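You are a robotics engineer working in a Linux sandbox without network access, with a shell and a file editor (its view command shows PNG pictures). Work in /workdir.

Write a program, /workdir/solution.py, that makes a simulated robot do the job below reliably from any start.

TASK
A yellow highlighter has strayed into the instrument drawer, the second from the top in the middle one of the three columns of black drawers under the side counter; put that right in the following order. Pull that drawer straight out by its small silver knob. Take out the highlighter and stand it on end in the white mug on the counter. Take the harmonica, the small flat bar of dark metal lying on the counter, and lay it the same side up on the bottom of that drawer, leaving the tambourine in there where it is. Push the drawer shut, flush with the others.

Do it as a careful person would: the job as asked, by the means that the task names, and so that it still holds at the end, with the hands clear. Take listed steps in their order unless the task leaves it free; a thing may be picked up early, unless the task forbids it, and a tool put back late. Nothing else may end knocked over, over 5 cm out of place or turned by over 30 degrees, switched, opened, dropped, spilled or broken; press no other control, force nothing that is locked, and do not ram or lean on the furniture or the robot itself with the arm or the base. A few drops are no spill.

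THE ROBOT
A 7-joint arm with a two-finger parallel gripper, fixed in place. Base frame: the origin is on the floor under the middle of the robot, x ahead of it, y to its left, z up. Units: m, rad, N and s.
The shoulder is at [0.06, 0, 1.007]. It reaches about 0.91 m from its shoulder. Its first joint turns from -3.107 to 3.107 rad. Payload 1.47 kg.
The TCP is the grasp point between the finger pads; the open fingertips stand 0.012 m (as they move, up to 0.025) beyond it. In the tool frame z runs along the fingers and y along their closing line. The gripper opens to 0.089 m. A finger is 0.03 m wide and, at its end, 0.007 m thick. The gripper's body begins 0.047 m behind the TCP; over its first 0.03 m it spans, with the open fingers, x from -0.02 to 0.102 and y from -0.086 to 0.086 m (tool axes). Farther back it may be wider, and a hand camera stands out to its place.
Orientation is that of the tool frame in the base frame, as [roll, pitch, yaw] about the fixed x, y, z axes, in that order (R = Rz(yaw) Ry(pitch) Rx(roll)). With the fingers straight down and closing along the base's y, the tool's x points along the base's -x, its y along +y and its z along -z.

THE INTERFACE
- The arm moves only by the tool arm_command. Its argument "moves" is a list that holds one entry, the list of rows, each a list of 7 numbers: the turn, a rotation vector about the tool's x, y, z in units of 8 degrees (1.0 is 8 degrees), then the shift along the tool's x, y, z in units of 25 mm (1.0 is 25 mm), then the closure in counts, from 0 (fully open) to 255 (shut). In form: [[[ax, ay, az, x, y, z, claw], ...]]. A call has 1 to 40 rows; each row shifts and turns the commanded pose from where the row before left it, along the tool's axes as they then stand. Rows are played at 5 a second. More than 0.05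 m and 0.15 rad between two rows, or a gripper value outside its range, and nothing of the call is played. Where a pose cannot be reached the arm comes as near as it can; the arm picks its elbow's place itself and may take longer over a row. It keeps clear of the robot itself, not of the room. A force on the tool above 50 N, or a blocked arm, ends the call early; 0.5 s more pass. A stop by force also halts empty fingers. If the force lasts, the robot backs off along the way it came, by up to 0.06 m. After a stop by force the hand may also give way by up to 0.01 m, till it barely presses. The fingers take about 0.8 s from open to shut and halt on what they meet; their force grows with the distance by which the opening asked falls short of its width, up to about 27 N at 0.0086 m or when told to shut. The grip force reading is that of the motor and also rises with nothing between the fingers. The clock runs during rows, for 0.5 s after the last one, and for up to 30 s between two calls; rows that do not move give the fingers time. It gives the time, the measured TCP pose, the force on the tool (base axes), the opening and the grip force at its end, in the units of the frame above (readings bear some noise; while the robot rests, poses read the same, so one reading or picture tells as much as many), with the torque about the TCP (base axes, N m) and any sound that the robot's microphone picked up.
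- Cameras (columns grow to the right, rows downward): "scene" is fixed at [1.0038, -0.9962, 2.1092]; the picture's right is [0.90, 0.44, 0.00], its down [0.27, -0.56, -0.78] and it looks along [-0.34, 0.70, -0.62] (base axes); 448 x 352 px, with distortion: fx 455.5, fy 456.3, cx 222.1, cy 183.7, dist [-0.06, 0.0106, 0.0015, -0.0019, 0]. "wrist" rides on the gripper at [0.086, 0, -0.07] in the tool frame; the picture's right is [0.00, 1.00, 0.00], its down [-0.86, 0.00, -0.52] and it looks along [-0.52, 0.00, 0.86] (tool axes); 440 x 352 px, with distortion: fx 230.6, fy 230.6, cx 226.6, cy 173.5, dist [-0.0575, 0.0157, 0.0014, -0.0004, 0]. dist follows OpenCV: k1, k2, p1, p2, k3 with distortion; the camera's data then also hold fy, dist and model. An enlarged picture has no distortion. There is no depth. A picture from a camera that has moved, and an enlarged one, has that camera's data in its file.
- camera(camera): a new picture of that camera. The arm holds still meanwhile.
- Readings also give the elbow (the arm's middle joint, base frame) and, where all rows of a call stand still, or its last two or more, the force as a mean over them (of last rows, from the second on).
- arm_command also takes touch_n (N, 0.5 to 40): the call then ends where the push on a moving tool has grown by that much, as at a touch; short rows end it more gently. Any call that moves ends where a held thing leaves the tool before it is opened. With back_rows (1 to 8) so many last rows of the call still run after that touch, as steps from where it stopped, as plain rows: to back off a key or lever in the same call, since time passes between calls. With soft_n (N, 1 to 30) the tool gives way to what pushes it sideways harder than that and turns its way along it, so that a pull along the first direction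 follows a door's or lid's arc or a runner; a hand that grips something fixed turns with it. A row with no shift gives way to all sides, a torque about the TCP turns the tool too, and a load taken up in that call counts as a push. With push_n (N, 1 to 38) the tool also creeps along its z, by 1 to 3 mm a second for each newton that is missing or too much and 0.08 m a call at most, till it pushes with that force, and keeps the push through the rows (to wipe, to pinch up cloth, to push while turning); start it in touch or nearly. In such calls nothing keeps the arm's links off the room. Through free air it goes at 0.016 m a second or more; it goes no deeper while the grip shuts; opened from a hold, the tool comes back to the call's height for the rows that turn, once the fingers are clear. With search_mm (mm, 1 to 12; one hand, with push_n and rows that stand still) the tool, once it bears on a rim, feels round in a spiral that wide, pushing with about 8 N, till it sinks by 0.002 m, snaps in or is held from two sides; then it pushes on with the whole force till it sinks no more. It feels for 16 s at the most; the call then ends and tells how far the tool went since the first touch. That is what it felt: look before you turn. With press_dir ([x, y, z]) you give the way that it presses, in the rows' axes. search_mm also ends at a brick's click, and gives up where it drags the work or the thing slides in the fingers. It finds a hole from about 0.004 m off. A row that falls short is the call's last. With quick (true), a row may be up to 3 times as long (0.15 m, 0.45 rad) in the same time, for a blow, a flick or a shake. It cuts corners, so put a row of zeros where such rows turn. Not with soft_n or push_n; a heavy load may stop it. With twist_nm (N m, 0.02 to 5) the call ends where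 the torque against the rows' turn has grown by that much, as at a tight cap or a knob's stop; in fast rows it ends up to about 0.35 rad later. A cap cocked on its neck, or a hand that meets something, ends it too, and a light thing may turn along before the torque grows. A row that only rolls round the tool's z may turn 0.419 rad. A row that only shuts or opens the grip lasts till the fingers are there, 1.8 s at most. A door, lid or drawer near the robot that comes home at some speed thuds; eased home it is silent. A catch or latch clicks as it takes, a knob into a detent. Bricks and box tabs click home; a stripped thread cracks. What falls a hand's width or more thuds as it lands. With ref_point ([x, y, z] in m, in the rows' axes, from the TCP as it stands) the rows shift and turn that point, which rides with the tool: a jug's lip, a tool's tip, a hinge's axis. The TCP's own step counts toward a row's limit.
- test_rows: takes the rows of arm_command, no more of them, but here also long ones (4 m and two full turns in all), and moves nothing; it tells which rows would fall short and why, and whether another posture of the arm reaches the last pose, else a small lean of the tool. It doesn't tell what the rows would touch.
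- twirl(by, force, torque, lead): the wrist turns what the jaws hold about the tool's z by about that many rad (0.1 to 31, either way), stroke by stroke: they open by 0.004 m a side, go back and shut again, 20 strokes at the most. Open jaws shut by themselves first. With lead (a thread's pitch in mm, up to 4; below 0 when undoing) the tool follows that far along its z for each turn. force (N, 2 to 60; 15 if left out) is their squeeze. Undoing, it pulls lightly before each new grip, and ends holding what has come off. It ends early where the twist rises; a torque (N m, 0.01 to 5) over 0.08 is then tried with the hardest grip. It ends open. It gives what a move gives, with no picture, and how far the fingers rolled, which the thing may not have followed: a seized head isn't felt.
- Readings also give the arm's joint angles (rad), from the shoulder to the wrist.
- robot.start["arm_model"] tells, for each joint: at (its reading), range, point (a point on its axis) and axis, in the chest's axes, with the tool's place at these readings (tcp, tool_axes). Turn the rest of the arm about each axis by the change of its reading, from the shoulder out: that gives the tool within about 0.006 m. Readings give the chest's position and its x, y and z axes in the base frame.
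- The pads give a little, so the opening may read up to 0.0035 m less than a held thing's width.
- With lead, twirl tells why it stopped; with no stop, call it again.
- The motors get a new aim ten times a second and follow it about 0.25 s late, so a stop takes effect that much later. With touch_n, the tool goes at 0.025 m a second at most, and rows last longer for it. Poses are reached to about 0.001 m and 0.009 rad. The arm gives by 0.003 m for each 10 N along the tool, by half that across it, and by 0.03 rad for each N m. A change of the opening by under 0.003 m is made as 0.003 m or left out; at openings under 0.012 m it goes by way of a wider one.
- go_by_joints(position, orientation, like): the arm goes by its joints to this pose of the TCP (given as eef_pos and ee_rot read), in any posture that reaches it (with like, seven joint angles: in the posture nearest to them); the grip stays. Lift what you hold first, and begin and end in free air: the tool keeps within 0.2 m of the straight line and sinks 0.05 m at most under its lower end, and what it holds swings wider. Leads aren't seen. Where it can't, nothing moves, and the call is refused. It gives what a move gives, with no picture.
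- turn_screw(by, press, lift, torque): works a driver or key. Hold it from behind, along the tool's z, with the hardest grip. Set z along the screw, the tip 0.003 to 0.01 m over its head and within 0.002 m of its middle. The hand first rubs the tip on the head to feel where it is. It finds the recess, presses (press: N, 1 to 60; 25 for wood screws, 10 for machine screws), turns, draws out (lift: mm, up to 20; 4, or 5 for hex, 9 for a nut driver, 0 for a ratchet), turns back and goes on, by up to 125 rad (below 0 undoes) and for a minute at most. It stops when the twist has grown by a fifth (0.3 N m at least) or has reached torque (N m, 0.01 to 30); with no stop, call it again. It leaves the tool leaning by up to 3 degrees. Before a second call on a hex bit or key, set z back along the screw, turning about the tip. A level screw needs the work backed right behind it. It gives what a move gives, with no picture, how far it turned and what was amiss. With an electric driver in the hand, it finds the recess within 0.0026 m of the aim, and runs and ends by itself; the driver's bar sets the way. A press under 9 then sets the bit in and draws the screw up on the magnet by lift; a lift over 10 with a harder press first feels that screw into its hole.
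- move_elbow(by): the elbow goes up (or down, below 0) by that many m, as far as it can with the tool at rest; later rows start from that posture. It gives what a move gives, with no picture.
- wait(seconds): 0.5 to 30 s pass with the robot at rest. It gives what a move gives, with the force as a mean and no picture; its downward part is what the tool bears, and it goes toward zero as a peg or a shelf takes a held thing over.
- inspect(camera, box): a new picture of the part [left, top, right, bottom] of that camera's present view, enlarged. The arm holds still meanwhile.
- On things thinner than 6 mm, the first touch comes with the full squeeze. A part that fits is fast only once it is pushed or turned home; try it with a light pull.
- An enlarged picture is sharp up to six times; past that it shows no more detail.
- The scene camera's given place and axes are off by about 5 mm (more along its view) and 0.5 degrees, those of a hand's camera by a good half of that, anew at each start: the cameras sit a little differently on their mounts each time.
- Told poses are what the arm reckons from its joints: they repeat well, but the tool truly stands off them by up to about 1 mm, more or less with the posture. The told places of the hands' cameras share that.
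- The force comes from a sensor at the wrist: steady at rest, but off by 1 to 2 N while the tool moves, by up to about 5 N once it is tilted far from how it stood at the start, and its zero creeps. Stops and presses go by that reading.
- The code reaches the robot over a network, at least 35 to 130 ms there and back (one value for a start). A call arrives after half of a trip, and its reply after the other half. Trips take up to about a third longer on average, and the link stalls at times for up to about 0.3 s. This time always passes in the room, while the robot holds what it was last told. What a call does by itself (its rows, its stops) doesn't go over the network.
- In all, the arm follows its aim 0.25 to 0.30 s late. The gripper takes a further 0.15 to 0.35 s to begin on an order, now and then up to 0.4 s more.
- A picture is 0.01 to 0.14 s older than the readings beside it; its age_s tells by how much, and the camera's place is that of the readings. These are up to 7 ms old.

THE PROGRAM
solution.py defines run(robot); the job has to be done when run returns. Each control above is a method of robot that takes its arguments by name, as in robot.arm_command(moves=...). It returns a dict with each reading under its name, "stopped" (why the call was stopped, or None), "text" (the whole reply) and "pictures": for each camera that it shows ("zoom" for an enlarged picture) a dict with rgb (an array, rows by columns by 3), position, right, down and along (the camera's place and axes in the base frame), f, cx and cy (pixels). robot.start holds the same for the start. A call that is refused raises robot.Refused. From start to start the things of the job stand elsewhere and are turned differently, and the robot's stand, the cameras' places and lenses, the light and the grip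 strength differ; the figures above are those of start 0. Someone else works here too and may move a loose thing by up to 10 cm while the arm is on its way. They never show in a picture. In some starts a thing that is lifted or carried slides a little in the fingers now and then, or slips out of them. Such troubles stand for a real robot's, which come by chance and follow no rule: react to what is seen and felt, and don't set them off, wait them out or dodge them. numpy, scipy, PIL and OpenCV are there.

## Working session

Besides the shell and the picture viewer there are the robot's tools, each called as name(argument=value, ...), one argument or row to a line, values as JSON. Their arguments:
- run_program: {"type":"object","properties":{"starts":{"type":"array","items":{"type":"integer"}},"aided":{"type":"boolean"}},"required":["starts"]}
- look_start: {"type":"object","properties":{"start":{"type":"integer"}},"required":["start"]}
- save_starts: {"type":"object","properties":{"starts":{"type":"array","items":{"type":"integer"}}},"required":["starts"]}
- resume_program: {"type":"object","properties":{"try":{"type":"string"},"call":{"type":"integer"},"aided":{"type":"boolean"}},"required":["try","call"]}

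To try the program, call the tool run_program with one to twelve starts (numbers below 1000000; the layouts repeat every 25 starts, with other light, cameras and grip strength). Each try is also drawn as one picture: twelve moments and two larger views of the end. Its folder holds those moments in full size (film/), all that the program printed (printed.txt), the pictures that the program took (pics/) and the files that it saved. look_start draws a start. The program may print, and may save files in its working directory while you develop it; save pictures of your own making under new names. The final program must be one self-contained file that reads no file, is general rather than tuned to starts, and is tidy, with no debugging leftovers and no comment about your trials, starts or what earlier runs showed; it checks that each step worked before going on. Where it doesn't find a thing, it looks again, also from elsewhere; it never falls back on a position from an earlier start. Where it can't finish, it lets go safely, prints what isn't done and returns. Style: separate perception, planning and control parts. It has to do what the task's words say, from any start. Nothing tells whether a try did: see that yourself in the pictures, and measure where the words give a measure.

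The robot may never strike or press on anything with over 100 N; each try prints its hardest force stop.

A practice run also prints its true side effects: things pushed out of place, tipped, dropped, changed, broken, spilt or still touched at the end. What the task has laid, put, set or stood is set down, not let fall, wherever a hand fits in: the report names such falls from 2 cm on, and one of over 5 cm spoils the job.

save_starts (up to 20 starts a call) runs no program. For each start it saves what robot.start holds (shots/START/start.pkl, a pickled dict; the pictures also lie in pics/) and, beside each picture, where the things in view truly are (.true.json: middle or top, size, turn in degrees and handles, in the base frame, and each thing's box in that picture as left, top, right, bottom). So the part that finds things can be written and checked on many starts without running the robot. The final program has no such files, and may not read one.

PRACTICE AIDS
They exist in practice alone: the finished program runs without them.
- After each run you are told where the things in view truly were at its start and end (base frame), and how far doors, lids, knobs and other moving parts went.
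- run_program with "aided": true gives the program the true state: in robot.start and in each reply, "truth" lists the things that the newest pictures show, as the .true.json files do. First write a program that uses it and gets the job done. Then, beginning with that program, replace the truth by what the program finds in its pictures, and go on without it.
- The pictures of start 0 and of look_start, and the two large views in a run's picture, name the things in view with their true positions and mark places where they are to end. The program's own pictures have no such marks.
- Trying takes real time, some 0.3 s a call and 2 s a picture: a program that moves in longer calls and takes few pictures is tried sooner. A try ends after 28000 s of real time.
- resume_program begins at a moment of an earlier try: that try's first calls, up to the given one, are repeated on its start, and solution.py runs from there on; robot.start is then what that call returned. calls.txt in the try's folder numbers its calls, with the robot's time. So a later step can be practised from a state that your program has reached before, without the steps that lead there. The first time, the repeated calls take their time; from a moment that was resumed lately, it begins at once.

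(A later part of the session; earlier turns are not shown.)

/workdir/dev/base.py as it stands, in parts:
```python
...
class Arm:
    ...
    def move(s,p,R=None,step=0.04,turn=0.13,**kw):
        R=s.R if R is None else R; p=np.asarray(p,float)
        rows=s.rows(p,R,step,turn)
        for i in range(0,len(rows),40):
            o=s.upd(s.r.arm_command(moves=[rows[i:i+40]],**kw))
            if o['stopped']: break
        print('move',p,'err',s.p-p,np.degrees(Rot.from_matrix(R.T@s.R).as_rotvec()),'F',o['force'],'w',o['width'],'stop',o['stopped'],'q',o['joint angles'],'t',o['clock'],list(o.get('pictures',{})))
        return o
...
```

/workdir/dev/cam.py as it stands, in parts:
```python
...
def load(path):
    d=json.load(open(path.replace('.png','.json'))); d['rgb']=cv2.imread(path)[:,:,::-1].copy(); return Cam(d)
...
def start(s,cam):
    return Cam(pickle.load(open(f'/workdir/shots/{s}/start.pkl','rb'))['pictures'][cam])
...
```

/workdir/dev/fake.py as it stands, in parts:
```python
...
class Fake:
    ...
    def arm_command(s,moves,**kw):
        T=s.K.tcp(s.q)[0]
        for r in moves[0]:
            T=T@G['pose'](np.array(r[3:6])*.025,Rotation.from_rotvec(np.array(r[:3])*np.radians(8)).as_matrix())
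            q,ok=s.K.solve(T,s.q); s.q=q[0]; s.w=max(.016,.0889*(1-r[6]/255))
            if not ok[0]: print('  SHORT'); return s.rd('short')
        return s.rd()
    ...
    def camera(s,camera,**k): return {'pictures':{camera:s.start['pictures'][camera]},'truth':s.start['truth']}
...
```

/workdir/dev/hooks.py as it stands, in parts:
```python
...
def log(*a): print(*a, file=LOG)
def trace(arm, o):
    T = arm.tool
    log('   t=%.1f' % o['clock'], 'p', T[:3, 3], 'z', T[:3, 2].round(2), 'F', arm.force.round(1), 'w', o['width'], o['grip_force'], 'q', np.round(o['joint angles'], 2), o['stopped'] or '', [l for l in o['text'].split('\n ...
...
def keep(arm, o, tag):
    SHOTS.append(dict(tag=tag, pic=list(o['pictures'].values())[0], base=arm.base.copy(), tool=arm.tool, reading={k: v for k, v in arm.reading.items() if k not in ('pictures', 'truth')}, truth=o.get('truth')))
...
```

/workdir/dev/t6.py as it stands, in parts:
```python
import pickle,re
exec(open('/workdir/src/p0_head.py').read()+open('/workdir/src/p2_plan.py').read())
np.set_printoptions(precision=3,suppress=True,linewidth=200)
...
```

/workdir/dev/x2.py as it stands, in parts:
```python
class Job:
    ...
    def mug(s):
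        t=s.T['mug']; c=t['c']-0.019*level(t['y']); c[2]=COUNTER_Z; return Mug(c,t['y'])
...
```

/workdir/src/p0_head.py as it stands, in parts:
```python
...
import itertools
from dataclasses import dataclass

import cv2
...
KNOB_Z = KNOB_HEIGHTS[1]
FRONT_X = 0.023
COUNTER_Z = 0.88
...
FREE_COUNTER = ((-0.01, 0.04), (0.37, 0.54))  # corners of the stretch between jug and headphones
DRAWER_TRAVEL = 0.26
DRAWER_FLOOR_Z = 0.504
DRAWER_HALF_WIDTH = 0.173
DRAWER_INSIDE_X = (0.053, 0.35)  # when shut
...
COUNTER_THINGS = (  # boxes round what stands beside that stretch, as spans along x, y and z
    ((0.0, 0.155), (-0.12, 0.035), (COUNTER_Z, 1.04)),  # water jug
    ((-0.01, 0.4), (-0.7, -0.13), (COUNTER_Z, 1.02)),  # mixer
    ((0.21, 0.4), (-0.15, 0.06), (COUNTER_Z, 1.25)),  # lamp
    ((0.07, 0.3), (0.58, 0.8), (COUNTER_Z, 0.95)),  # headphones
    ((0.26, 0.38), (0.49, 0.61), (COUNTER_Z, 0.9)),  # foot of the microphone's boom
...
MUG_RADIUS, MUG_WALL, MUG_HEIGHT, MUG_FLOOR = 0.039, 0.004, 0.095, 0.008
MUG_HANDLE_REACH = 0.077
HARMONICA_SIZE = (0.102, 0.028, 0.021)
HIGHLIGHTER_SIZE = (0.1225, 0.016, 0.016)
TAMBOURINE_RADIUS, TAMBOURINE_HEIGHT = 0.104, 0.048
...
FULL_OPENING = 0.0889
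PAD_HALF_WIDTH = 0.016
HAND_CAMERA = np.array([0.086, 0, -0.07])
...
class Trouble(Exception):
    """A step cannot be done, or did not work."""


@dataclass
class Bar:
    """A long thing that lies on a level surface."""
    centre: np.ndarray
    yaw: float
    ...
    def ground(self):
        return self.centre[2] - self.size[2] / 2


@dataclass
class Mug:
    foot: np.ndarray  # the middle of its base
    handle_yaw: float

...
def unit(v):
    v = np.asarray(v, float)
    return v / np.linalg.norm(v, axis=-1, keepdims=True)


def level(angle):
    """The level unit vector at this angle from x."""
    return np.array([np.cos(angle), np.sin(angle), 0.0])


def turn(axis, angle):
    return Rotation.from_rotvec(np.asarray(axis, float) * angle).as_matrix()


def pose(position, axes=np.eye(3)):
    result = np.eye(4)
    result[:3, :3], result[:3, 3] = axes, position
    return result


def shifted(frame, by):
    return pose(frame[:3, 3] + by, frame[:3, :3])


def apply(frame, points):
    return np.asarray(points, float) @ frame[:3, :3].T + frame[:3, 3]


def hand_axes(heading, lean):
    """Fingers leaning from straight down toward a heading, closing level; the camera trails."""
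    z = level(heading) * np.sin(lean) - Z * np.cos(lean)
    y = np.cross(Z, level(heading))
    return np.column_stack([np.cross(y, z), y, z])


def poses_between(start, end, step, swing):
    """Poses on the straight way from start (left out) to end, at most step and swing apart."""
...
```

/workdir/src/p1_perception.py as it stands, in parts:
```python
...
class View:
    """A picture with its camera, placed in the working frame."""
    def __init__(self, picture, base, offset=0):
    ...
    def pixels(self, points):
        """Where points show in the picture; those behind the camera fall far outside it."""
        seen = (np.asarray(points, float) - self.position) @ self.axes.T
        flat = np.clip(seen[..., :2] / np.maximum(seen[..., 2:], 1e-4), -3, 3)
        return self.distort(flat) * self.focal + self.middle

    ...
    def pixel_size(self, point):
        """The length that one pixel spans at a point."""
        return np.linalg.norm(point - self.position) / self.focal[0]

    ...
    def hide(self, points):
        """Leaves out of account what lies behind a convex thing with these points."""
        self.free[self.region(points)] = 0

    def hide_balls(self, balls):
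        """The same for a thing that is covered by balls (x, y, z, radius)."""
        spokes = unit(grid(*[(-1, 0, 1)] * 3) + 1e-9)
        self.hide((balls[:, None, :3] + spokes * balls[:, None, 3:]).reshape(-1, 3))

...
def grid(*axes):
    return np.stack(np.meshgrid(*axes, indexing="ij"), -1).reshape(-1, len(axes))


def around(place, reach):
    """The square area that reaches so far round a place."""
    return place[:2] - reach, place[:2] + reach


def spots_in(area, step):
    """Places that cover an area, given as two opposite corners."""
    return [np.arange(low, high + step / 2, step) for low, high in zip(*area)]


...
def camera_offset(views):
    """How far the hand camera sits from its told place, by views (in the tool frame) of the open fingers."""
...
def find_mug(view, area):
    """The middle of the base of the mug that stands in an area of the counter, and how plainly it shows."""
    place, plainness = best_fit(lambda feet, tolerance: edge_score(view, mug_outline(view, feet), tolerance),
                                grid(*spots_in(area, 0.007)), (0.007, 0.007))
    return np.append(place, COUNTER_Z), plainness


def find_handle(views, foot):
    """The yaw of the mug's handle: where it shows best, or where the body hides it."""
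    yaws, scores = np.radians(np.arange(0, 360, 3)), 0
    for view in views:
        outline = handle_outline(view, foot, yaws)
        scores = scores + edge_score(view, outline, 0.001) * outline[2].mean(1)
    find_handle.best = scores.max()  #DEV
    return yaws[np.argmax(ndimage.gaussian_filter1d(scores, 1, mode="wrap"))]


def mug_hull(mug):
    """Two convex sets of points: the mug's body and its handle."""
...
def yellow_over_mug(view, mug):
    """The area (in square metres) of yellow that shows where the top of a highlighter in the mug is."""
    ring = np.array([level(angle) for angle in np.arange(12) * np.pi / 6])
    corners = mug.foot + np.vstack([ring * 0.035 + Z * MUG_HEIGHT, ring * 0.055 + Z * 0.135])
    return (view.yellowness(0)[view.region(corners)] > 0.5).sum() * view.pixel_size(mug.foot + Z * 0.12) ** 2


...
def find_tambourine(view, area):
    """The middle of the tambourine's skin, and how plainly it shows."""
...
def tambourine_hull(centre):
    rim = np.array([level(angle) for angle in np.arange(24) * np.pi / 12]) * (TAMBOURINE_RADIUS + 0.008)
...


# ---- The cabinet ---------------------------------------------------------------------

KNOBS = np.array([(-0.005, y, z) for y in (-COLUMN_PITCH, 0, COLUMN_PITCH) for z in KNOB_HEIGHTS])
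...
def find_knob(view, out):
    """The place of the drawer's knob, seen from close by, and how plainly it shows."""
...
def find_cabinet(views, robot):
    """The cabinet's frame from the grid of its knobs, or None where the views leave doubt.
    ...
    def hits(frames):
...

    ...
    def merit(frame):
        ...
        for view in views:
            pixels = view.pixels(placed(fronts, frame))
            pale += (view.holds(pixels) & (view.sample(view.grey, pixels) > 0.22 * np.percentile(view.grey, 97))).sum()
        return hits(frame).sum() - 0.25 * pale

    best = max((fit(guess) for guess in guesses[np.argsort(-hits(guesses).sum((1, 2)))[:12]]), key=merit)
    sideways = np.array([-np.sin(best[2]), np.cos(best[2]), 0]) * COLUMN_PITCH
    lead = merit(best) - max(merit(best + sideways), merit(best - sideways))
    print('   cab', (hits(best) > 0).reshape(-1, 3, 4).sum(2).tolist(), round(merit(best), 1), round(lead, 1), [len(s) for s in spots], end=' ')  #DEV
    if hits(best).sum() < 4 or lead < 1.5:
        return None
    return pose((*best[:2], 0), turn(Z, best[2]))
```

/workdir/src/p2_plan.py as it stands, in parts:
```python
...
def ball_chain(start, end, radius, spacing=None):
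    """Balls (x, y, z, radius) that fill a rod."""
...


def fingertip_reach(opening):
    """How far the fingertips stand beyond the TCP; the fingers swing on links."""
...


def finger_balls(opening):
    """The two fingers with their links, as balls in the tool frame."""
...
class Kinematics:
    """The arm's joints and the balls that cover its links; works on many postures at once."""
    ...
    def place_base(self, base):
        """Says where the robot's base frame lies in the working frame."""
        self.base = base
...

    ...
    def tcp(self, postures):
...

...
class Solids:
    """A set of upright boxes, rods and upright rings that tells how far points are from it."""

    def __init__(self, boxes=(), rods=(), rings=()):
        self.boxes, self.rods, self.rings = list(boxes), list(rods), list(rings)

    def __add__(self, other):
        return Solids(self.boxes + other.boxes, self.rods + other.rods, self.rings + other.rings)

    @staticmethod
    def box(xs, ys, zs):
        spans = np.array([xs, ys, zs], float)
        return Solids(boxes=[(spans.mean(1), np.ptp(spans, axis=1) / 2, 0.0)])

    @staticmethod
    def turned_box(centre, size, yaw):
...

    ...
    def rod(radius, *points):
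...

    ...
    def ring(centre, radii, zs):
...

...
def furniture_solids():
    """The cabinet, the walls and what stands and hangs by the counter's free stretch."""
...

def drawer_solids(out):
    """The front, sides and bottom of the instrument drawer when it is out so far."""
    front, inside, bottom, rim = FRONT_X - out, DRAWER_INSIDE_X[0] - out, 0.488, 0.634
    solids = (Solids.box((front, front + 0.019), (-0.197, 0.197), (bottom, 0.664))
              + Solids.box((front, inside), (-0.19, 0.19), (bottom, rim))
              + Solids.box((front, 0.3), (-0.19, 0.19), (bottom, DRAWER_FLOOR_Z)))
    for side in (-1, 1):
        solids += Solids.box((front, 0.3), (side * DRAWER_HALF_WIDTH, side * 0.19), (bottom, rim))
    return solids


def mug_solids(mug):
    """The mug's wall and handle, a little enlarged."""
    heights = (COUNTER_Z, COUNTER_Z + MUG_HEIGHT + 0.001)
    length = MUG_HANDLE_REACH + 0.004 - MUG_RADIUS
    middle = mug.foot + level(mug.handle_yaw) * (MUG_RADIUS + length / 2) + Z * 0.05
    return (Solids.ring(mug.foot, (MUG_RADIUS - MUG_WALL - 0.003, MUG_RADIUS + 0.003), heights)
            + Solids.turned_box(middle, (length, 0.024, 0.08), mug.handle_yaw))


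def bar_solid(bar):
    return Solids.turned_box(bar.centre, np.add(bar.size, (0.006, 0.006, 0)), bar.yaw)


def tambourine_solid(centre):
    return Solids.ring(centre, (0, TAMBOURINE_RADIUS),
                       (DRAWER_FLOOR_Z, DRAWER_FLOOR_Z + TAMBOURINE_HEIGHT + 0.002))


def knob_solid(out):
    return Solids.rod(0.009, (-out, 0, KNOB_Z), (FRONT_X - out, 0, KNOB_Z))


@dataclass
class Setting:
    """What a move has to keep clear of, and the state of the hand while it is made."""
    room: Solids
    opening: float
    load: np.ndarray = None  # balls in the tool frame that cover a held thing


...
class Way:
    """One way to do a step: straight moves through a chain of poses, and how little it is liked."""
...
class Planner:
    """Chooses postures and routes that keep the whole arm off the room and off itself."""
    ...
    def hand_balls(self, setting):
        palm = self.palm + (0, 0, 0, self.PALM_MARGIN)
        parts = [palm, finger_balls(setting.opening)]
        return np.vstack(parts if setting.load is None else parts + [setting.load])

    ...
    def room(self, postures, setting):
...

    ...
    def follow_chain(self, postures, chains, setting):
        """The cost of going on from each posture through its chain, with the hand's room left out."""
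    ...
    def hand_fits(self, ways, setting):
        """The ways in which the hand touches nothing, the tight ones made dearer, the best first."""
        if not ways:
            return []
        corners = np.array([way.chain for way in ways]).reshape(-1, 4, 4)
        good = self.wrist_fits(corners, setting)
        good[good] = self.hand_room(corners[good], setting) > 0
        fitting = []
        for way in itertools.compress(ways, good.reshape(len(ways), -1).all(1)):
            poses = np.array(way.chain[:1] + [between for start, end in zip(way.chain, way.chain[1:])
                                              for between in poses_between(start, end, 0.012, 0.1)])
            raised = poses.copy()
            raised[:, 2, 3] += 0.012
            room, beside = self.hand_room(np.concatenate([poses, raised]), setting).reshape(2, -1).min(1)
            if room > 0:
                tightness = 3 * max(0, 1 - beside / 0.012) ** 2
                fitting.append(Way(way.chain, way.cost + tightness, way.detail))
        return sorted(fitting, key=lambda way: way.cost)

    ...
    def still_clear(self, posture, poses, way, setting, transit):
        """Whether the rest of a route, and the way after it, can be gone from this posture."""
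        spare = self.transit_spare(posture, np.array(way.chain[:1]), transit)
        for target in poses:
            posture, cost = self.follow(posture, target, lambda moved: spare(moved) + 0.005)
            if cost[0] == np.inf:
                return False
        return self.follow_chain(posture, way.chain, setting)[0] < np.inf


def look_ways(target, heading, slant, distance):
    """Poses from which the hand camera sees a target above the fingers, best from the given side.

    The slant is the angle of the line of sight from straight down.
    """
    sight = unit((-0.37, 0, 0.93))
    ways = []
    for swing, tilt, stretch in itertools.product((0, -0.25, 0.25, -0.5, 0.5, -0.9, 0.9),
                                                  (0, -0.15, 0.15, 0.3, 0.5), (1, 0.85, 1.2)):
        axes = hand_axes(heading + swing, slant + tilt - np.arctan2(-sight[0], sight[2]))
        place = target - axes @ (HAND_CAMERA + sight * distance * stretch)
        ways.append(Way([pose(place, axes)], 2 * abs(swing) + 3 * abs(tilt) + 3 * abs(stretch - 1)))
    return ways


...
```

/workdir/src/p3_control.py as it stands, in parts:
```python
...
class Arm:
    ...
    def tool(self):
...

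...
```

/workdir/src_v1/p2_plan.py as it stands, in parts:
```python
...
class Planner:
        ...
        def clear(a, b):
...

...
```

```bash
cd /workdir && cp -r src src_v2 && python3 - <<'EOF'
p='src/p0_head.py'; s=open(p).read()
s=s.replace("from dataclasses import dataclass\n","from collections import deque\nfrom dataclasses import dataclass, field, replace\n")
s=s.replace('''    """A step cannot be done, or did not work."""

''','''    """A step cannot be done, or did not work."""


class Slip(Trouble):
    """What the hand held has left it."""

''')
s=s.replace('''        return self.centre[2] - self.size[2] / 2

''','''        return self.centre[2] - self.size[2] / 2

    @property
    def frame(self):
        return pose(self.centre, turn(Z, self.yaw))

''')
s=s.replace('''def hand_axes(heading, lean):''','''def gap_between(first, second):
    """How far apart two poses are: (distance, angle)."""
    change = np.linalg.inv(first) @ second
    return np.linalg.norm(change[:3, 3]), Rotation.from_matrix(change[:3, :3]).magnitude()


def hand_axes(heading, lean):''')
open(p,'w').write(s)

p='src/p1_perception.py'; s=open(p).read()
s=s.replace('''    """The yaw of the mug's handle: where it shows best, or where the body hides it."""''','''    """The yaw of the mug's handle, and by how much that yaw fits better than any far from it."""''')
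s=s.replace('''    find_handle.best = scores.max()  #DEV
    return yaws[np.argmax(ndimage.gaussian_filter1d(scores, 1, mode="wrap"))]
''','''    scores = ndimage.gaussian_filter1d(scores, 1, mode="wrap")
    yaw = yaws[scores.argmax()]
    return yaw, scores.max() - scores[np.cos(yaws - yaw) < 0.8].max()
''')
s=s.replace('''# ---- The cabinet ---------------------------------------------------------------------
''','''@dataclass(frozen=True)
class Kind:
    """One of the two bars that the job moves, and how it is told in a view."""
    name: str
    size: tuple
    find: object
    plain: float  # the least plainness that counts as seeing it


HIGHLIGHTER = Kind("highlighter", HIGHLIGHTER_SIZE, find_highlighter, 0.65)
HARMONICA = Kind("harmonica", HARMONICA_SIZE, find_harmonica, 0.1)


# ---- The cabinet ---------------------------------------------------------------------
''')
s=s.replace("""    print('   cab', (hits(best) > 0).reshape(-1, 3, 4).sum(2).tolist(), round(merit(best), 1), round(lead, 1), [len(s) for s in spots], end=' ')  #DEV\n""","""    log('cab', (hits(best) > 0).reshape(-1, 3, 4).sum(2).tolist(), round(merit(best), 1), round(lead, 1), [len(s) for s in spots])  #DEV\n""")
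open(p,'w').write(s)

p='src/p2_plan.py'; s=open(p).read()
# solids with padding
s=s.replace('''    def __init__(self, boxes=(), rods=(), rings=()):
        self.boxes, self.rods, self.rings = list(boxes), list(rods), list(rings)

    def __add__(self, other):
        return Solids(self.boxes + other.boxes, self.rods + other.rods, self.rings + other.rings)
''','''    def __init__(self, boxes=(), rods=(), rings=()):
        self.boxes, self.rods, self.rings = list(boxes), list(rods), list(rings)

    def __add__(self, other):
        return Solids(self.boxes + other.boxes, self.rods + other.rods, self.rings + other.rings)

    def padded(self, by):
        return Solids([(centre, half + by, yaw) for centre, half, yaw in self.boxes],
                      [(start, end, radius + by) for start, end, radius in self.rods],
                      [(centre, radius, wall + by, height + by) for centre, radius, wall, height in self.rings])
''')
old=s[s.index("def drawer_solids"):s.index("@dataclass\nclass Setting")]
new='''def drawer_solids(out):
    """The knob, front, sides and bottom of the instrument drawer when it is out so far."""
    front, inside, bottom, rim = FRONT_X - out, DRAWER_INSIDE_X[0] - out, 0.488, 0.634
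    solids = (Solids.rod(0.009, (-out, 0, KNOB_Z), (front, 0, KNOB_Z))
              + Solids.box((front, front + 0.019), (-0.197, 0.197), (bottom, 0.664))
              + Solids.box((front, inside), (-0.19, 0.19), (bottom, rim))
              + Solids.box((front, 0.3), (-0.19, 0.19), (bottom, DRAWER_FLOOR_Z)))
    for side in (-1, 1):
        solids += Solids.box((front, 0.3), (side * DRAWER_HALF_WIDTH, side * 0.19), (bottom, rim))
    return solids


def mug_solids(mug):
    """The mug's wall and handle, a little enlarged."""
    heights = (COUNTER_Z, COUNTER_Z + MUG_HEIGHT + 0.001)
    length = MUG_HANDLE_REACH + 0.004 - MUG_RADIUS
    middle = mug.foot + level(mug.handle_yaw) * (MUG_RADIUS + length / 2) + Z * 0.05
    return (Solids.ring(mug.foot, (MUG_RADIUS - MUG_WALL - 0.003, MUG_RADIUS + 0.003), heights)
            + Solids.turned_box(middle, (length, 0.024, 0.08), mug.handle_yaw))


@dataclass
class World:
    """What is known of the things that move. Where one is not known, all of its room is kept off."""
    out: float = 0.0  # how far the drawer is out
    mug: Mug = None
    mug_filled: bool = False
    tambourine: np.ndarray = None
    bars: dict = field(default_factory=dict)  # the lying bars by their kind

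    @property
    def mug_top(self):
        return COUNTER_Z + (MUG_FLOOR + HIGHLIGHTER_SIZE[0] if self.mug_filled else MUG_HEIGHT) + 0.004

    def counter_room(self):
        """All the room that the mug may take up, wherever it stands."""
        return Solids.box(*np.transpose(FREE_COUNTER), (COUNTER_Z, self.mug_top))

    def solids(self, with_drawer=True):
        solids = furniture_solids() + (mug_solids(self.mug) if self.mug else self.counter_room())
        if self.mug and self.mug_filled:
            solids += Solids.ring(self.mug.foot, (0, 0.045), (COUNTER_Z + 0.02, self.mug_top))
        for bar in self.bars.values():
            solids += Solids.turned_box(bar.centre, np.add(bar.size, (0.006, 0.006, 0)), bar.yaw)
        if not with_drawer:
            return solids
        heights = (DRAWER_FLOOR_Z, DRAWER_FLOOR_Z + TAMBOURINE_HEIGHT + 0.002)
        if self.tambourine is None:
            solids += Solids.box((DRAWER_INSIDE_X[0] - self.out, 0.3), (-0.19, 0.19), heights)
        else:
            solids += Solids.ring(self.tambourine, (0, TAMBOURINE_RADIUS + 0.004), heights)
        return solids + drawer_solids(self.out)


@dataclass
class Load:
    """A bar in the hand."""
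    kind: Kind
    held: np.ndarray  # its frame in the tool frame

    def balls(self):
        length, width, height = self.kind.size
        radius, spread = height / 2, (width - height) / 2
        balls = np.array([ball for y in {-spread, spread} for ball in ball_chain(
            (radius - length / 2, y, 0), (length / 2 - radius, y, 0), radius, 1.5 * radius)])
        return np.column_stack([apply(self.held, balls[:, :3]), balls[:, 3]])


'''
s=s.replace(old,new)
s=s.replace("    load: np.ndarray = None  # balls in the tool frame that cover a held thing\n","    load: Load = None\n")
s=s.replace("parts + [setting.load])","parts + [setting.load.balls()])")
s=s.replace('''        return self.follow_chain(posture, way.chain, setting)[0] < np.inf

''','''        return self.follow_chain(posture, way.chain, setting)[0] < np.inf

    def onward(self, posture, ways, setting):
        """The best of the ways that begin close by and can be gone from this posture, or None."""
        here = self.kinematics.tcp(posture)[0]
        close = []
        for way in ways:
            distance, angle = gap_between(here, way.chain[0])
            if distance < 0.03 and angle < 0.3:
                close.append(replace(way, cost=way.cost + 30 * distance + 5 * angle))
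        return next((way for way in self.hand_fits(close, setting)
                     if self.follow_chain(posture, way.chain, setting)[0] < np.inf), None)

''')
s=s.replace("fitting.append(Way(way.chain, way.cost + tightness, way.detail))","fitting.append(replace(way, cost=way.cost + tightness))")
old=s[s.index("def look_ways"):]
new='''@dataclass(frozen=True)
class Surface:
    """A level place where bars lie."""
    area: tuple  # two opposite corners
    ground: float
    looks: tuple  # where to view it from, as the arguments of look_ways
    lay_area: tuple
    lay_turns: int  # how many headings a bar may be laid in
    lay_from: float  # the height that a bar is lowered from


COUNTER = Surface(FREE_COUNTER, COUNTER_Z,
                  (((0.14, 0.27, 0.9), 0.2, 0.7, 0.38), ((0.14, 0.25, 0.9), -0.8, 0.7, 0.36),
                   ((0.16, 0.3, 0.9), -0.3, 0.35, 0.36), ((0.2, 0.38, 0.9), 0.7, 0.6, 0.36),
                   ((0.08, 0.15, 0.9), -1.4, 0.6, 0.33), ((0.27, 0.22, 0.9), -0.3, 0.9, 0.38)),
                  ((0.06, 0.18), (0.165, 0.45)), 8, 0.06)
DRAWER = Surface(((-0.2, -0.165), (0.08, 0.165)), DRAWER_FLOOR_Z,
                 (((-0.085, 0.05, 0.504), 0, 0.4, 0.33), ((-0.085, 0.05, 0.504), np.pi, 0.08, 0.33),
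                  ((0.0, 0.05, 0.504), 0, 0.6, 0.3), ((-0.1, -0.08, 0.504), -1.5, 0.3, 0.3),
                  ((-0.1, 0.08, 0.504), 1.5, 0.3, 0.3)),
                 ((-0.17, -0.135), (-0.02, 0.135)), 4, 0.15)


def surface_under(tool):
    return COUNTER if tool[2, 3] > COUNTER_Z and tool[0, 3] > -0.1 else DRAWER


def carry_places(start, end):
    """Places on the way between drawer and counter that keep a load over one of the two, or None."""
    if start[2, 3] < COUNTER_Z < end[2, 3]:
        return np.array([(-0.14, 0.11, 0.78), (-0.14, 0.14, 0.95), (-0.07, 0.17, 1.1)])
    if end[2, 3] < COUNTER_Z < start[2, 3]:
        return np.array([(-0.05, 0.17, 1.0), (-0.12, 0.14, 0.96), (-0.12, 0.11, 0.8)])
    return None


def front_ways():
    """Poses in the open from which the hand camera sees the grid of knobs."""
    return [Way([pose((x, y, 0.9), hand_axes(0, lean))], 10 * np.hypot(x + 0.25, y - 0.02) + 3 * abs(lean - 0.5))
            for x, y, lean in itertools.product((-0.25, -0.2), (0.02, -0.06, 0.1), (0.5, 0.3))]


def look_ways(target, heading, slant, distance):
    """Poses from which the hand camera sees a target above the fingers, best from the given side.

    The slant is the angle of the line of sight from straight down.
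    """
    sight = unit((-0.37, 0, 0.93))
    ways = []
    for swing, tilt, stretch in itertools.product((0, -0.25, 0.25, -0.5, 0.5, -0.9, 0.9),
                                                  (0, -0.15, 0.15, 0.3, 0.5), (1, 0.85, 1.2)):
        axes = hand_axes(heading + swing, slant + tilt - np.arctan2(-sight[0], sight[2]))
        place = target - axes @ (HAND_CAMERA + sight * distance * stretch)
        ways.append(Way([pose(place, axes)], 2 * abs(swing) + 3 * abs(tilt) + 3 * abs(stretch - 1)))
    return ways


def knob_ways(knob, travel, leans):
    """Ways to take the knob from its sides and slide it along x: before, on, slid, off.

    Their detail is the fingers' lean.
    """
    ways = []
    for lean in leans:
        axes = hand_axes(0, lean)
        grasp = pose(knob - axes[:, 2] * 0.013 + axes[:, 0] * 0.003, axes)
        slid, back = shifted(grasp, X * travel), -axes[:, 2] * 0.06
        ways.append(Way([shifted(grasp, back), grasp, slid, shifted(slid, back)], abs(lean - 0.8), lean))
    return ways


def grasp_ways(bar, skew, holds):
    """Ways down to a lying bar, to take it by its sides; their detail is its frame in the tool frame.

    A hold is (lean, place, cost): the fingers lean along the bar, and the pads take it so far from its
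    middle, both away from the camera. A hand that comes askew turns the bar square as it shuts.
    """
    ways = []
    for heading, twist, (lean, along, cost) in itertools.product((bar.yaw, bar.yaw + np.pi), {-skew, skew}, holds):
        pinch, ahead = bar.centre + level(heading) * along, level(heading + twist)
        rise = 0.0015 + fingertip_reach(bar.size[1]) * np.cos(lean) + PAD_HALF_WIDTH * abs(np.sin(lean))
        rise -= bar.size[2] / 2
        grasp = pose(pinch + rise * (Z - ahead * np.tan(lean)), hand_axes(heading + twist, lean))
        square = Bar(pinch - ahead * along, bar.yaw + twist, bar.size)
        ways.append(Way([shifted(grasp, -grasp[:3, 2] * 0.07 + Z * 0.01), grasp], cost,
                        np.linalg.inv(grasp) @ square.frame))
    return ways


# Holds on a bar's middle, best upright; and on the highlighter's end, leaning toward its other end.
MIDDLE_HOLDS = [(lean, along, 2.5 * abs(lean) + 50 * abs(along))
                for lean in np.linspace(-1, 1, 11) for along in (0, -0.015, 0.015, -0.03, 0.03)]
END_HOLDS = [(side * lean, side * (inset - HIGHLIGHTER_SIZE[0] / 2), 3 * abs(lean - 0.15) + 60 * (inset - 0.016))
             for side in (-1, 1) for lean in (0.05, 0.1, 0.15, 0.2) for inset in (0.016, 0.02)]
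GRASP_STYLES = ((0, 0.02), (0, 0.01), (0.35, 0.032), (0.6, 0.047))  # (skew, play between the fingers)
RELEASE_PLAY = 0.016


def mug_ways(mug, held):
    """Ways to stand the held highlighter in the mug: a look at it, over it, and nearly down in it.

    Their detail is the tool's pose when the highlighter stands.
    """
    if held[:3, 0] @ held[:3, 3] < 0:
        held = held @ pose((0, 0, 0), turn(Z, np.pi))  # so that its x points to the free end
    centre = mug.foot + Z * (MUG_FLOOR + HIGHLIGHTER_SIZE[0] / 2)
    ways = []
    for heading in np.radians(np.arange(-120, 61, 12)):
        stand = pose(centre, np.column_stack([-Z, level(heading - np.pi / 2), -level(heading)])) @ np.linalg.inv(held)
        over = shifted(stand, Z * (MUG_HEIGHT - MUG_FLOOR + 0.022))
        camera_below = stand[2, 0] < 0
        for (lean, back), short in itertools.product(((0.65, 0.04), (0.8, 0.07)), (0.003, 0.009, 0.015)):
            axes = hand_axes(heading, lean) if camera_below else hand_axes(heading + np.pi, 0.4 - lean)
            look = pose(mug.foot + Z * (over[2, 3] - COUNTER_Z) - level(heading) * back, axes)
            ways.append(Way([look, over, shifted(stand, Z * short)],
                            0.2 * abs(heading + 0.3) + (lean - 0.65) + 300 * (short - 0.003), stand))
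    return ways


def lay_ways(load, surface):
    """Ways to lay a held bar down, best near the middle of a surface; their detail is the lying bar."""
    size, middle = load.kind.size, np.mean(surface.lay_area, axis=0)
    ways = []
    for x, y, yaw in grid(*spots_in(surface.lay_area, 0.015), np.arange(0, 1, 1 / surface.lay_turns) * 2 * np.pi):
        bar = Bar(np.array([x, y, surface.ground + size[2] / 2]), yaw, size)
        lay = bar.frame @ np.linalg.inv(load.held)
        ways.append(Way([shifted(lay, Z * surface.lay_from), shifted(lay, Z * 0.003)],
                        2 * abs(x - middle[0]) + 0.5 * abs(y - middle[1]), bar))
    return ways

'''
s=s.replace(old,new)
open(p,'w').write(s)
EOF
grep -n "pointing" src_v2/p2_plan.py
```

```text
582:    pointing = np.sign(held[2, 2])  # the bar's z points back at the hand
583:    facing = level(heading) * pointing
```

```bash
cd /workdir && python3 - <<'EOF'
p='src/p2_plan.py'; s=open(p).read()
s=s.replace('''END_HOLDS = [(side * lean, side * (inset - HIGHLIGHTER_SIZE[0] / 2), 3 * abs(lean - 0.15) + 60 * (inset - 0.016))
             for side in (-1, 1) for lean in (0.05, 0.1, 0.15, 0.2) for inset in (0.016, 0.02)]
''','''END_HOLDS = [(side * lean, side * (inset - HIGHLIGHTER_SIZE[0] / 2),
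              3 * abs(lean - 0.15) + 60 * (inset - 0.016) + (side > 0))
             for side in (-1, 1) for lean in (0.05, 0.1, 0.15, 0.2) for inset in (0.016, 0.02)]
''')
open(p,'w').write(s)
EOF
cat > src/p3_control.py <<'EOF'
# ======================================================================================
# Control
# ======================================================================================

class Arm:
    """Moves the arm and reads its senses, all in the cabinet frame."""

    TURN_UNIT, SHIFT_UNIT, ROWS_PER_CALL = np.radians(8), 0.025, 40
    EMPTY = 0.007  # shut fingers that are closer than this hold nothing

    def __init__(self, robot):
        self.robot = robot
        self.kinematics = Kinematics(robot.start)
        self.reading = robot.start
        self.claw = 0
        self.load = None

    @property
    def base(self):
        return self.kinematics.base

    @property
    def tool(self):
        axes = Rotation.from_euler("xyz", self.reading["ee_rot"]).as_matrix()
        return self.base @ pose(self.reading["eef_pos"], axes)

    @property
    def posture(self):
        return np.array(self.reading["joint angles"])

    @property
    def force(self):
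        return self.base[:3, :3] @ self.reading["force"]

    @property
    def opening(self):
        return self.reading["width"]

    def play(self, rows, **options):
        """Plays rows; tells why the arm stopped early, if it did. Raises Slip where the load is lost."""
        for first in range(0, len(rows), self.ROWS_PER_CALL):
            part = [[float(value) for value in row] for row in rows[first:first + self.ROWS_PER_CALL]]
            self.reading = self.robot.arm_command(moves=[part], **options)
            trace(self, self.reading)  #DEV
            stopped = self.reading["stopped"]
            if stopped and self.load and self.opening < self.load.kind.size[1] - 0.003:
                self.reading = self.robot.wait(seconds=1)
            if self.load and self.opening < self.EMPTY:
                kind, self.load = self.load.kind, None
                raise Slip(f"the {kind.name} slipped from the fingers")
            if stopped:
                return stopped
        return None

    def glide(self, *targets, step=0.025, swing=0.1, **options):
        """Moves the tool straight through the targets; tells why it stopped early, if it did."""
        rows, here = [], self.tool
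        for target in targets:
            for there in poses_between(here, target, step, swing):
                change = np.linalg.inv(here) @ there
                rotation = Rotation.from_matrix(change[:3, :3]).as_rotvec()
                rows.append([*rotation / self.TURN_UNIT, *change[:3, 3] / self.SHIFT_UNIT, self.claw])
                here = there
        return self.play(rows, **options)

    def feel(self, target, touch, step=0.005):
        """Moves slowly toward a target; tells whether something stopped the tool twice at one place."""
        last = None
        for _ in range(6):
            if not self.glide(target, step=step, touch_n=touch):
                return False
            if last is not None and gap_between(last, self.tool)[0] < 0.002:
                break
            last, step = self.tool, min(step, 0.0015)
        return True

    def set_opening(self, opening):
        claw = int(round(255 * np.clip(1 - opening / FULL_OPENING, 0, 1)))
        if claw != self.claw:
            self.claw = claw
            self.play([[0, 0, 0, 0, 0, 0, claw]])

    def grip(self, width):
        """Shuts the fingers; tells whether they hold something of this width."""
        self.set_opening(0)
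        return abs(self.opening - width) < 0.0045

    def release(self):
        width, self.load = self.opening, None
        self.set_opening(width + RELEASE_PLAY)


class Eyes:
    """Takes pictures with the hand camera and turns them into views."""

    def __init__(self, arm):
        self.arm = arm
        self.picture = arm.robot.start["pictures"]["wrist"]
        self.mount = np.linalg.inv(arm.tool) @ self.camera_pose(self.picture)
        self.offset = np.zeros(3)

    @staticmethod
    def camera_pose(picture):
        return pose(picture["position"], np.column_stack([picture["right"], picture["down"], picture["along"]]))

    def snap(self):
        reply = self.arm.robot.camera(camera="wrist")
        keep(self.arm, reply, self)  #DEV
        self.picture = reply["pictures"]["wrist"]

    def look(self):
        self.snap()
        return self.view()

    def view(self, picture=None):
        """The newest picture in the cabinet frame, with the fingers and their load left out."""
        tool = self.arm.tool
        view = View(picture or self.picture, self.arm.base, tool[:3, :3] @ self.offset)
        parts = np.split(finger_balls(self.arm.opening), 2) + ([self.arm.load.balls()] if self.arm.load else [])
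        for balls in parts:
            view.hide_balls(np.column_stack([apply(tool, balls[:, :3]), balls[:, 3] + 0.002]))
        return view

    def hand_view(self):
        """The newest picture in the tool frame."""
        return View(self.picture, self.mount @ np.linalg.inv(self.camera_pose(self.picture)), self.offset)

    def zoom(self, point, reach):
        """An enlarged view that reaches so far round a point."""
        view = self.view()
        middle, half = view.pixels(point), np.array([1.25, 1]) * reach / view.pixel_size(point)
        box = (*np.clip(middle - half, 0, view.size - 20), *np.clip(middle + half, 20, view.size))
        reply = self.arm.robot.inspect(camera="wrist", box=[int(side) for side in box])
        keep(self.arm, reply, self)  #DEV
        return self.view(reply["pictures"]["zoom"])

    def calibrate(self):
        """Finds where the camera truly sits from the newest picture, which shows wide-open fingers."""
        self.offset = self.offset + camera_offset([self.hand_view()])


class Pilot:
    """Takes the arm along planned routes, and plans again where it strays from one."""

    def __init__(self, arm, world):
        self.arm, self.world = arm, world
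        self.planner = Planner(arm.kinematics)

    def setting(self):
        return Setting(self.world.solids(), self.arm.opening, self.arm.load)

    def choices(self, ways, setting, **options):
        return self.planner.choices(ways, setting, self.arm.posture, **options)

    def reach(self, ways, setting=None, transit=None, **options):
        """Goes to the beginning of the best of some ways and gives that way; None if it gets to none.

        The setting holds on the way itself, transit for getting there; both default to how things are.
        """
        setting = setting or self.setting()
        return self.go(self.choices(ways, setting, **options), setting, transit)

    def go(self, choices, setting, transit=None):
        log('go', len(choices), sys._getframe(1).f_code.co_name, sys._getframe(2).f_code.co_name)  #DEV
        if not choices:
            return None
        arm, planner = self.arm, self.planner
        transit = transit or self.setting()
        wary = replace(transit, room=transit.room + self.world.counter_room())
        if planner.room(np.array([arm.posture, choices[0][1]]), wary).min() > 0.005:
            transit = wary
        places = carry_places(arm.tool, choices[0][0].chain[0]) if arm.load else None
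        for _ in range(6):
            route = places is not None and planner.route(arm.posture, choices, setting, transit, places)
            route, places = route or planner.route(arm.posture, choices, setting, transit), None
            log(' route', route and (len(route[1]), round(route[0].cost, 2)), 'cpu', round(time.process_time(), 1))  #DEV
            if not route:
                break
            way, poses = route
            while not arm.glide(poses.pop(0)) and planner.still_clear(arm.posture, poses, way, setting, transit):
                if not poses:
                    return way
        return None

    def onward(self, ways, setting):
        return self.planner.onward(self.arm.posture, ways, setting)


EOF
cat > src/p4_job.py <<'EOF'
# ======================================================================================
# The job
# ======================================================================================

class Scout:
    """Moves the camera about until it has found a thing, and enters that in the world."""

    def __init__(self, arm, pilot, world):
        self.arm, self.pilot, self.world = arm, pilot, world
        self.eyes = Eyes(arm)
        self.looks = {surface: deque(surface.looks) for surface in (COUNTER, DRAWER)}

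    def find_the_cabinet(self):
        """Places the robot before the cabinet: roughly from where it stands, then from close by."""
        arm = self.arm
        arm.kinematics.place_base(np.linalg.inv(self.first_sight_of_cabinet()))
        mark(self, 'coarse')  #DEV
        arm.set_opening(FULL_OPENING)
        ways = front_ways()
        for _ in range(4):
            rough = self.pilot.setting()
            rough.room = rough.room.padded(0.025)
            way = self.pilot.reach(ways, rough, rough)
            if way is None:
                break
            self.eyes.snap()
            self.eyes.calibrate()
            cabinet = find_cabinet([self.eyes.view()], arm.base[:3, 3])
            if cabinet is not None:
                arm.kinematics.place_base(np.linalg.inv(cabinet) @ arm.base)
                mark(self, 'fine')  #DEV
                return
            ways = [other for other in ways if gap_between(other.chain[0], way.chain[0])[0] > 0.03]
        raise Trouble("the knobs do not show from before the cabinet")

    def first_sight_of_cabinet(self):
        """The cabinet's frame in the base frame. The hand may draw in and roll to show more of it."""
        arm = self.arm
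        views = [View(picture, np.eye(4)) for picture in arm.robot.start["pictures"].values()]
        drawn_in = shifted(arm.tool, -0.06 * unit(arm.tool[:3, 3] * (1, 1, 0)))
        for roll in (0, 0.7, -0.7, 1.4, -1.4, None):
            cabinet = find_cabinet(views[-4:], np.zeros(3))
            if cabinet is not None:
                return cabinet
            if roll is not None:
                arm.glide(drawn_in @ pose((0, 0, 0), turn(Z, roll)), touch_n=8)
                views += [View(arm.robot.camera(camera=name)["pictures"][name], np.eye(4))
                          for name in ("scene", "wrist")]
        raise Trouble("the drawers are nowhere to be seen")

    def views_of(self, surface):
        """Views of a surface from one side after another, beginning with the side that served last."""
        looks = self.looks[surface]
        for _ in range(len(looks)):
            if self.pilot.reach(look_ways(*looks[0])):
                yield self.eyes.look()
            looks.rotate(-1)

    def find_the_mug(self):
        """Finds the mug and its handle from two sides or more; gives the enlarged views of it."""
        self.world.mug = None
        feet, zooms = [], []
        for view in self.views_of(COUNTER):
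            foot, _ = find_mug(view, COUNTER.area)
            zoom = self.eyes.zoom(foot + Z * 0.05, 0.1)
            foot, plainness = find_mug(zoom, around(foot, 0.012))
            log('mug', foot, round(plainness, 2))  #DEV
            if plainness < 0.13:
                continue
            if feet and np.linalg.norm(foot - feet[-1]) > 0.01:
                feet, zooms = [], []
            feet.append(foot)
            zooms.append(zoom)
            if len(feet) > 1:
                foot = np.mean(feet, axis=0)
                handle_yaw, lead = find_handle(zooms, foot)
                log('handle', round(np.degrees(handle_yaw)), round(lead, 3))  #DEV
                if lead > 0.06 or len(feet) > 3:
                    self.world.mug = Mug(foot, handle_yaw)
                    mark(self, 'mug')  #DEV
                    return zooms
        raise Trouble("the mug is nowhere to be seen")

    def mug_is_there(self):
        """Whether the newest picture shows the mug where it is believed to stand."""
        known = self.world.mug.foot
        foot, plainness = find_mug(self.eyes.view(), around(known, 0.04))
        log('mug there', (foot - known) * 1000, round(plainness, 2))  #DEV
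        return plainness > 0.07 and np.linalg.norm(foot - known) < 0.008

    def mug_is_filled(self):
        """Whether the highlighter's top shows over the mug: from here, or else from two sides."""
        self.world.mug_filled = True
        view = self.eyes.look()
        views = [view] if self.mug_is_there() else self.find_the_mug()
        yellow = min(yellow_over_mug(view, self.world.mug) for view in views)
        log('yellow', round(yellow * 1e6))  #DEV
        self.world.mug_filled = yellow > 6e-5
        return self.world.mug_filled

    def find_the_tambourine(self):
        self.world.tambourine = None
        for view in self.views_of(DRAWER):
            centre, plainness = find_tambourine(view, ((-0.11, -0.08), (0.09, 0.08)))
            log('tambourine', centre, round(plainness, 2))  #DEV
            if plainness > 0.25:
                self.world.tambourine = centre
                return
        raise Trouble("the tambourine does not show in the open drawer")

    def spot(self, kind, view, area, ground):
        """The bar that fits a view best within an area, and how plainly; other things are left out."""
        if ground == COUNTER_Z:
            hulls = [grid(*[np.linspace(*span, 4) for span in spans]) for spans in COUNTER_THINGS]
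            hulls += mug_hull(self.world.mug)
        else:
            hulls = [tambourine_hull(self.world.tambourine)]
        for hull in hulls:
            view.hide(hull)
        return kind.find(view, area, ground)

    def find_bar_on(self, surface, kind):
        """The bar as it lies on a surface, or None if it shows from no side."""
        self.world.bars.pop(kind, None)
        for view in self.views_of(surface):
            bar, _ = self.spot(kind, view, surface.area, surface.ground)
            if bar:
                zoom = self.eyes.zoom(bar.centre, 0.085)
                bar, plainness = self.spot(kind, zoom, around(bar.centre, 0.03), surface.ground)
                log(kind.name, bar, round(plainness, 2))  #DEV
                if plainness > kind.plain + 0.04:
                    self.world.bars[kind] = bar
                    mark(self, kind.name)  #DEV
                    return bar
        return None

    def find_bar(self, kind, likely):
        """Looks for a bar on the surface where it is likely to be, then on the other."""
        bar = self.find_bar_on(likely, kind) or self.find_bar_on(DRAWER if likely is COUNTER else COUNTER, kind)
        if not bar:
            raise Trouble(f"the {kind.name} is nowhere to be seen")
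        return bar

    def bar_is_there(self, kind):
        """Whether a new picture shows a bar where it is believed to lie; makes that place more exact."""
        known = self.world.bars.pop(kind)
        bar, plainness = self.spot(kind, self.eyes.look(), around(known.centre, 0.04), known.ground)
        log('bar there', bar and ((bar.centre - known.centre) * 1000, round(np.degrees(bar.yaw - known.yaw))), round(plainness, 2))  #DEV
        if (plainness < kind.plain or np.linalg.norm(bar.centre - known.centre) > 0.01
                or abs(np.sin(bar.yaw - known.yaw)) > 0.15):
            self.looks[surface_under(self.arm.tool)].rotate(-1)
            return False
        self.world.bars[kind] = bar
        mark(self, kind.name)  #DEV
        return True


class Job:
    """The steps of the task. Each one checks its result, and raises Trouble where it has to give up."""

    TRIES = 6
    KNOB_WIDTH, KNOB_OPENING = 0.016, 0.04
    ARM_GIVE = 0.00015  # sideways, in metres for each newton

    def __init__(self, robot):
        self.arm, self.world = Arm(robot), World()
        self.pilot = Pilot(self.arm, self.world)
        self.scout = Scout(self.arm, self.pilot, self.world)

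    # ---- The steps ---------------------------------------------------------------------

    def look_round(self):
        self.scout.find_the_cabinet()
        self.scout.find_the_mug()
        if not self.scout.find_bar_on(COUNTER, HARMONICA):
            raise Trouble("the harmonica does not show on the counter")

    def open_the_drawer(self):
        self.slide_drawer(DRAWER_TRAVEL)
        if self.world.out < DRAWER_TRAVEL - 0.015:
            raise Trouble("the drawer does not come out all the way")
        self.scout.find_the_tambourine()

    def stand_highlighter_in_mug(self):
        likely = DRAWER
        for _ in range(self.TRIES):
            try:
                self.pick_up(HIGHLIGHTER, likely, END_HOLDS, lambda load: mug_ways(self.world.mug, load.held))
                self.stand_in_mug()
            except Slip as slip:
                self.recover_from(slip)
            likely = surface_under(self.arm.tool)
            if likely is COUNTER and self.scout.mug_is_filled():
                return
        raise Trouble("the highlighter does not stay in the fingers or in the mug")

    def lay_harmonica_in_drawer(self):
        likely = COUNTER
        for _ in range(self.TRIES):
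            try:
                self.pick_up(HARMONICA, likely, MIDDLE_HOLDS, lambda load: lay_ways(load, DRAWER))
                self.lay_down(DRAWER)
                if self.scout.find_bar_on(DRAWER, HARMONICA):
                    return
            except Slip as slip:
                self.recover_from(slip)
            likely = surface_under(self.arm.tool)
        raise Trouble("the harmonica does not stay in the fingers")

    def shut_the_drawer(self):
        self.world.tambourine = None
        self.world.bars.clear()
        self.slide_drawer(0)
        if self.world.out > 0.004:
            raise Trouble(f"the drawer stops {self.world.out * 1000:.0f} mm short of shut")
        self.pilot.reach(front_ways())

    # ---- The drawer --------------------------------------------------------------------

    def slide_drawer(self, goal):
        """Takes the knob and eases the drawer to its stop, which is so far out."""
        arm, leans = self.arm, [0.55, 0.7, 0.85, 1.0]
        for _ in range(self.TRIES):
            way = self.face_the_knob(goal, leans)
            rest = arm.force
            arm.glide(shifted(way.chain[1], -0.015 * way.chain[1][:3, 2]), step=0.012)
            arm.feel(way.chain[1], 5)
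            slid = arm.grip(self.KNOB_WIDTH) and self.draw_knob(goal, rest)
            arm.set_opening(self.KNOB_OPENING)
            arm.glide(shifted(arm.tool, -0.06 * arm.tool[:3, 2]), step=0.015)
            if slid:
                return
        raise Trouble("the fingers get no hold on the knob")

    def face_the_knob(self, goal, leans):
        """Goes before the knob, at another lean if it does not show; gives the way to it as it is seen."""
        world = self.world
        self.arm.set_opening(self.KNOB_OPENING)
        setting = Setting(world.solids(with_drawer=False), self.KNOB_OPENING)
        while way := self.pilot.reach(knob_ways(np.array([-world.out, 0, KNOB_Z]), world.out - goal, leans), setting):
            knob, plainness = find_knob(self.scout.eyes.look(), world.out)
            log('knob', (knob + X * world.out) * 1000, round(plainness, 2))  #DEV
            if plainness > 0.3:
                if abs(knob[0] + world.out) > 0.02:
                    world.out = float(np.clip(-knob[0], 0, DRAWER_TRAVEL))
                return knob_ways(np.array([-world.out, knob[1], KNOB_Z]), world.out - goal, [way.detail])[0]
            leans.remove(way.detail)
        raise Trouble("the knob does not show or is out of reach")

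    def draw_knob(self, goal, rest):
        """Slides the held knob to the stop in stages, giving way to sideways pushes; False if it slips."""
        arm, world = self.arm, self.world
        grasp, out = arm.tool, world.out
        outward = np.sign(goal - DRAWER_TRAVEL / 2)
        near = goal - outward * 0.008
        stages = np.linspace(out, near, 2 + int(abs(near - out) / 0.065))[1:]
        for aim, touch, step in [(stage, 15, 0.005) for stage in stages] + [(goal + outward * 0.008, 5, 0.0015)]:
            place = arm.tool[:3, 3] + self.ARM_GIVE * (arm.force - rest)
            place[0] = grasp[0, 3] + out - aim
            stopped = arm.feel(pose(place, grasp[:3, :3]), touch, step)
            if arm.opening < arm.EMPTY:
                return False
            world.out = out + grasp[0, 3] - arm.tool[0, 3]
            if stopped:
                break
        log('out', world.out, stopped)  #DEV
        return True

    # ---- The bars ----------------------------------------------------------------------

    def pick_up(self, kind, likely, holds, next_ways):
        """Takes a bar by a hold with which one of its next ways can be gone.

        A bar that offers no such hold where it lies is first laid out in the open on the counter.
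        """
        verdicts = {}

        def serves(way):
            key = (way.detail.round(3) + 0.0).tobytes()
            if key not in verdicts:
                load = Load(kind, way.detail)
                others = {other: bar for other, bar in self.world.bars.items() if other is not kind}
                setting = Setting(replace(self.world, bars=others).solids(), kind.size[1] + RELEASE_PLAY, load)
                verdicts[key] = bool(self.pilot.choices(next_ways(load), setting, kinds=1))
            return verdicts[key]

        def offers_hold(lay):
            world = replace(self.world, bars={**self.world.bars, kind: lay.detail})
            setting = Setting(world.solids(), kind.size[1] + 0.03)
            return bool(self.pilot.choices(grasp_ways(lay.detail, 0, holds), setting, wanted=serves, kinds=1))

        for _ in range(self.TRIES):
            if kind not in self.world.bars:
                self.scout.find_bar(kind, likely)
            if self.go_to_bar(kind, holds, serves):
                if self.take(kind):
                    return
            elif self.go_to_bar(kind, MIDDLE_HOLDS, lambda way: True):
                if self.take(kind):
                    self.lay_down(COUNTER, wanted=offers_hold, kinds=3)
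            else:
                raise Trouble(f"the hand cannot get at the {kind.name}")
            likely = surface_under(self.arm.tool)
        raise Trouble(f"the fingers get no hold on the {kind.name}")
EOF
```

```text
(no output)
```

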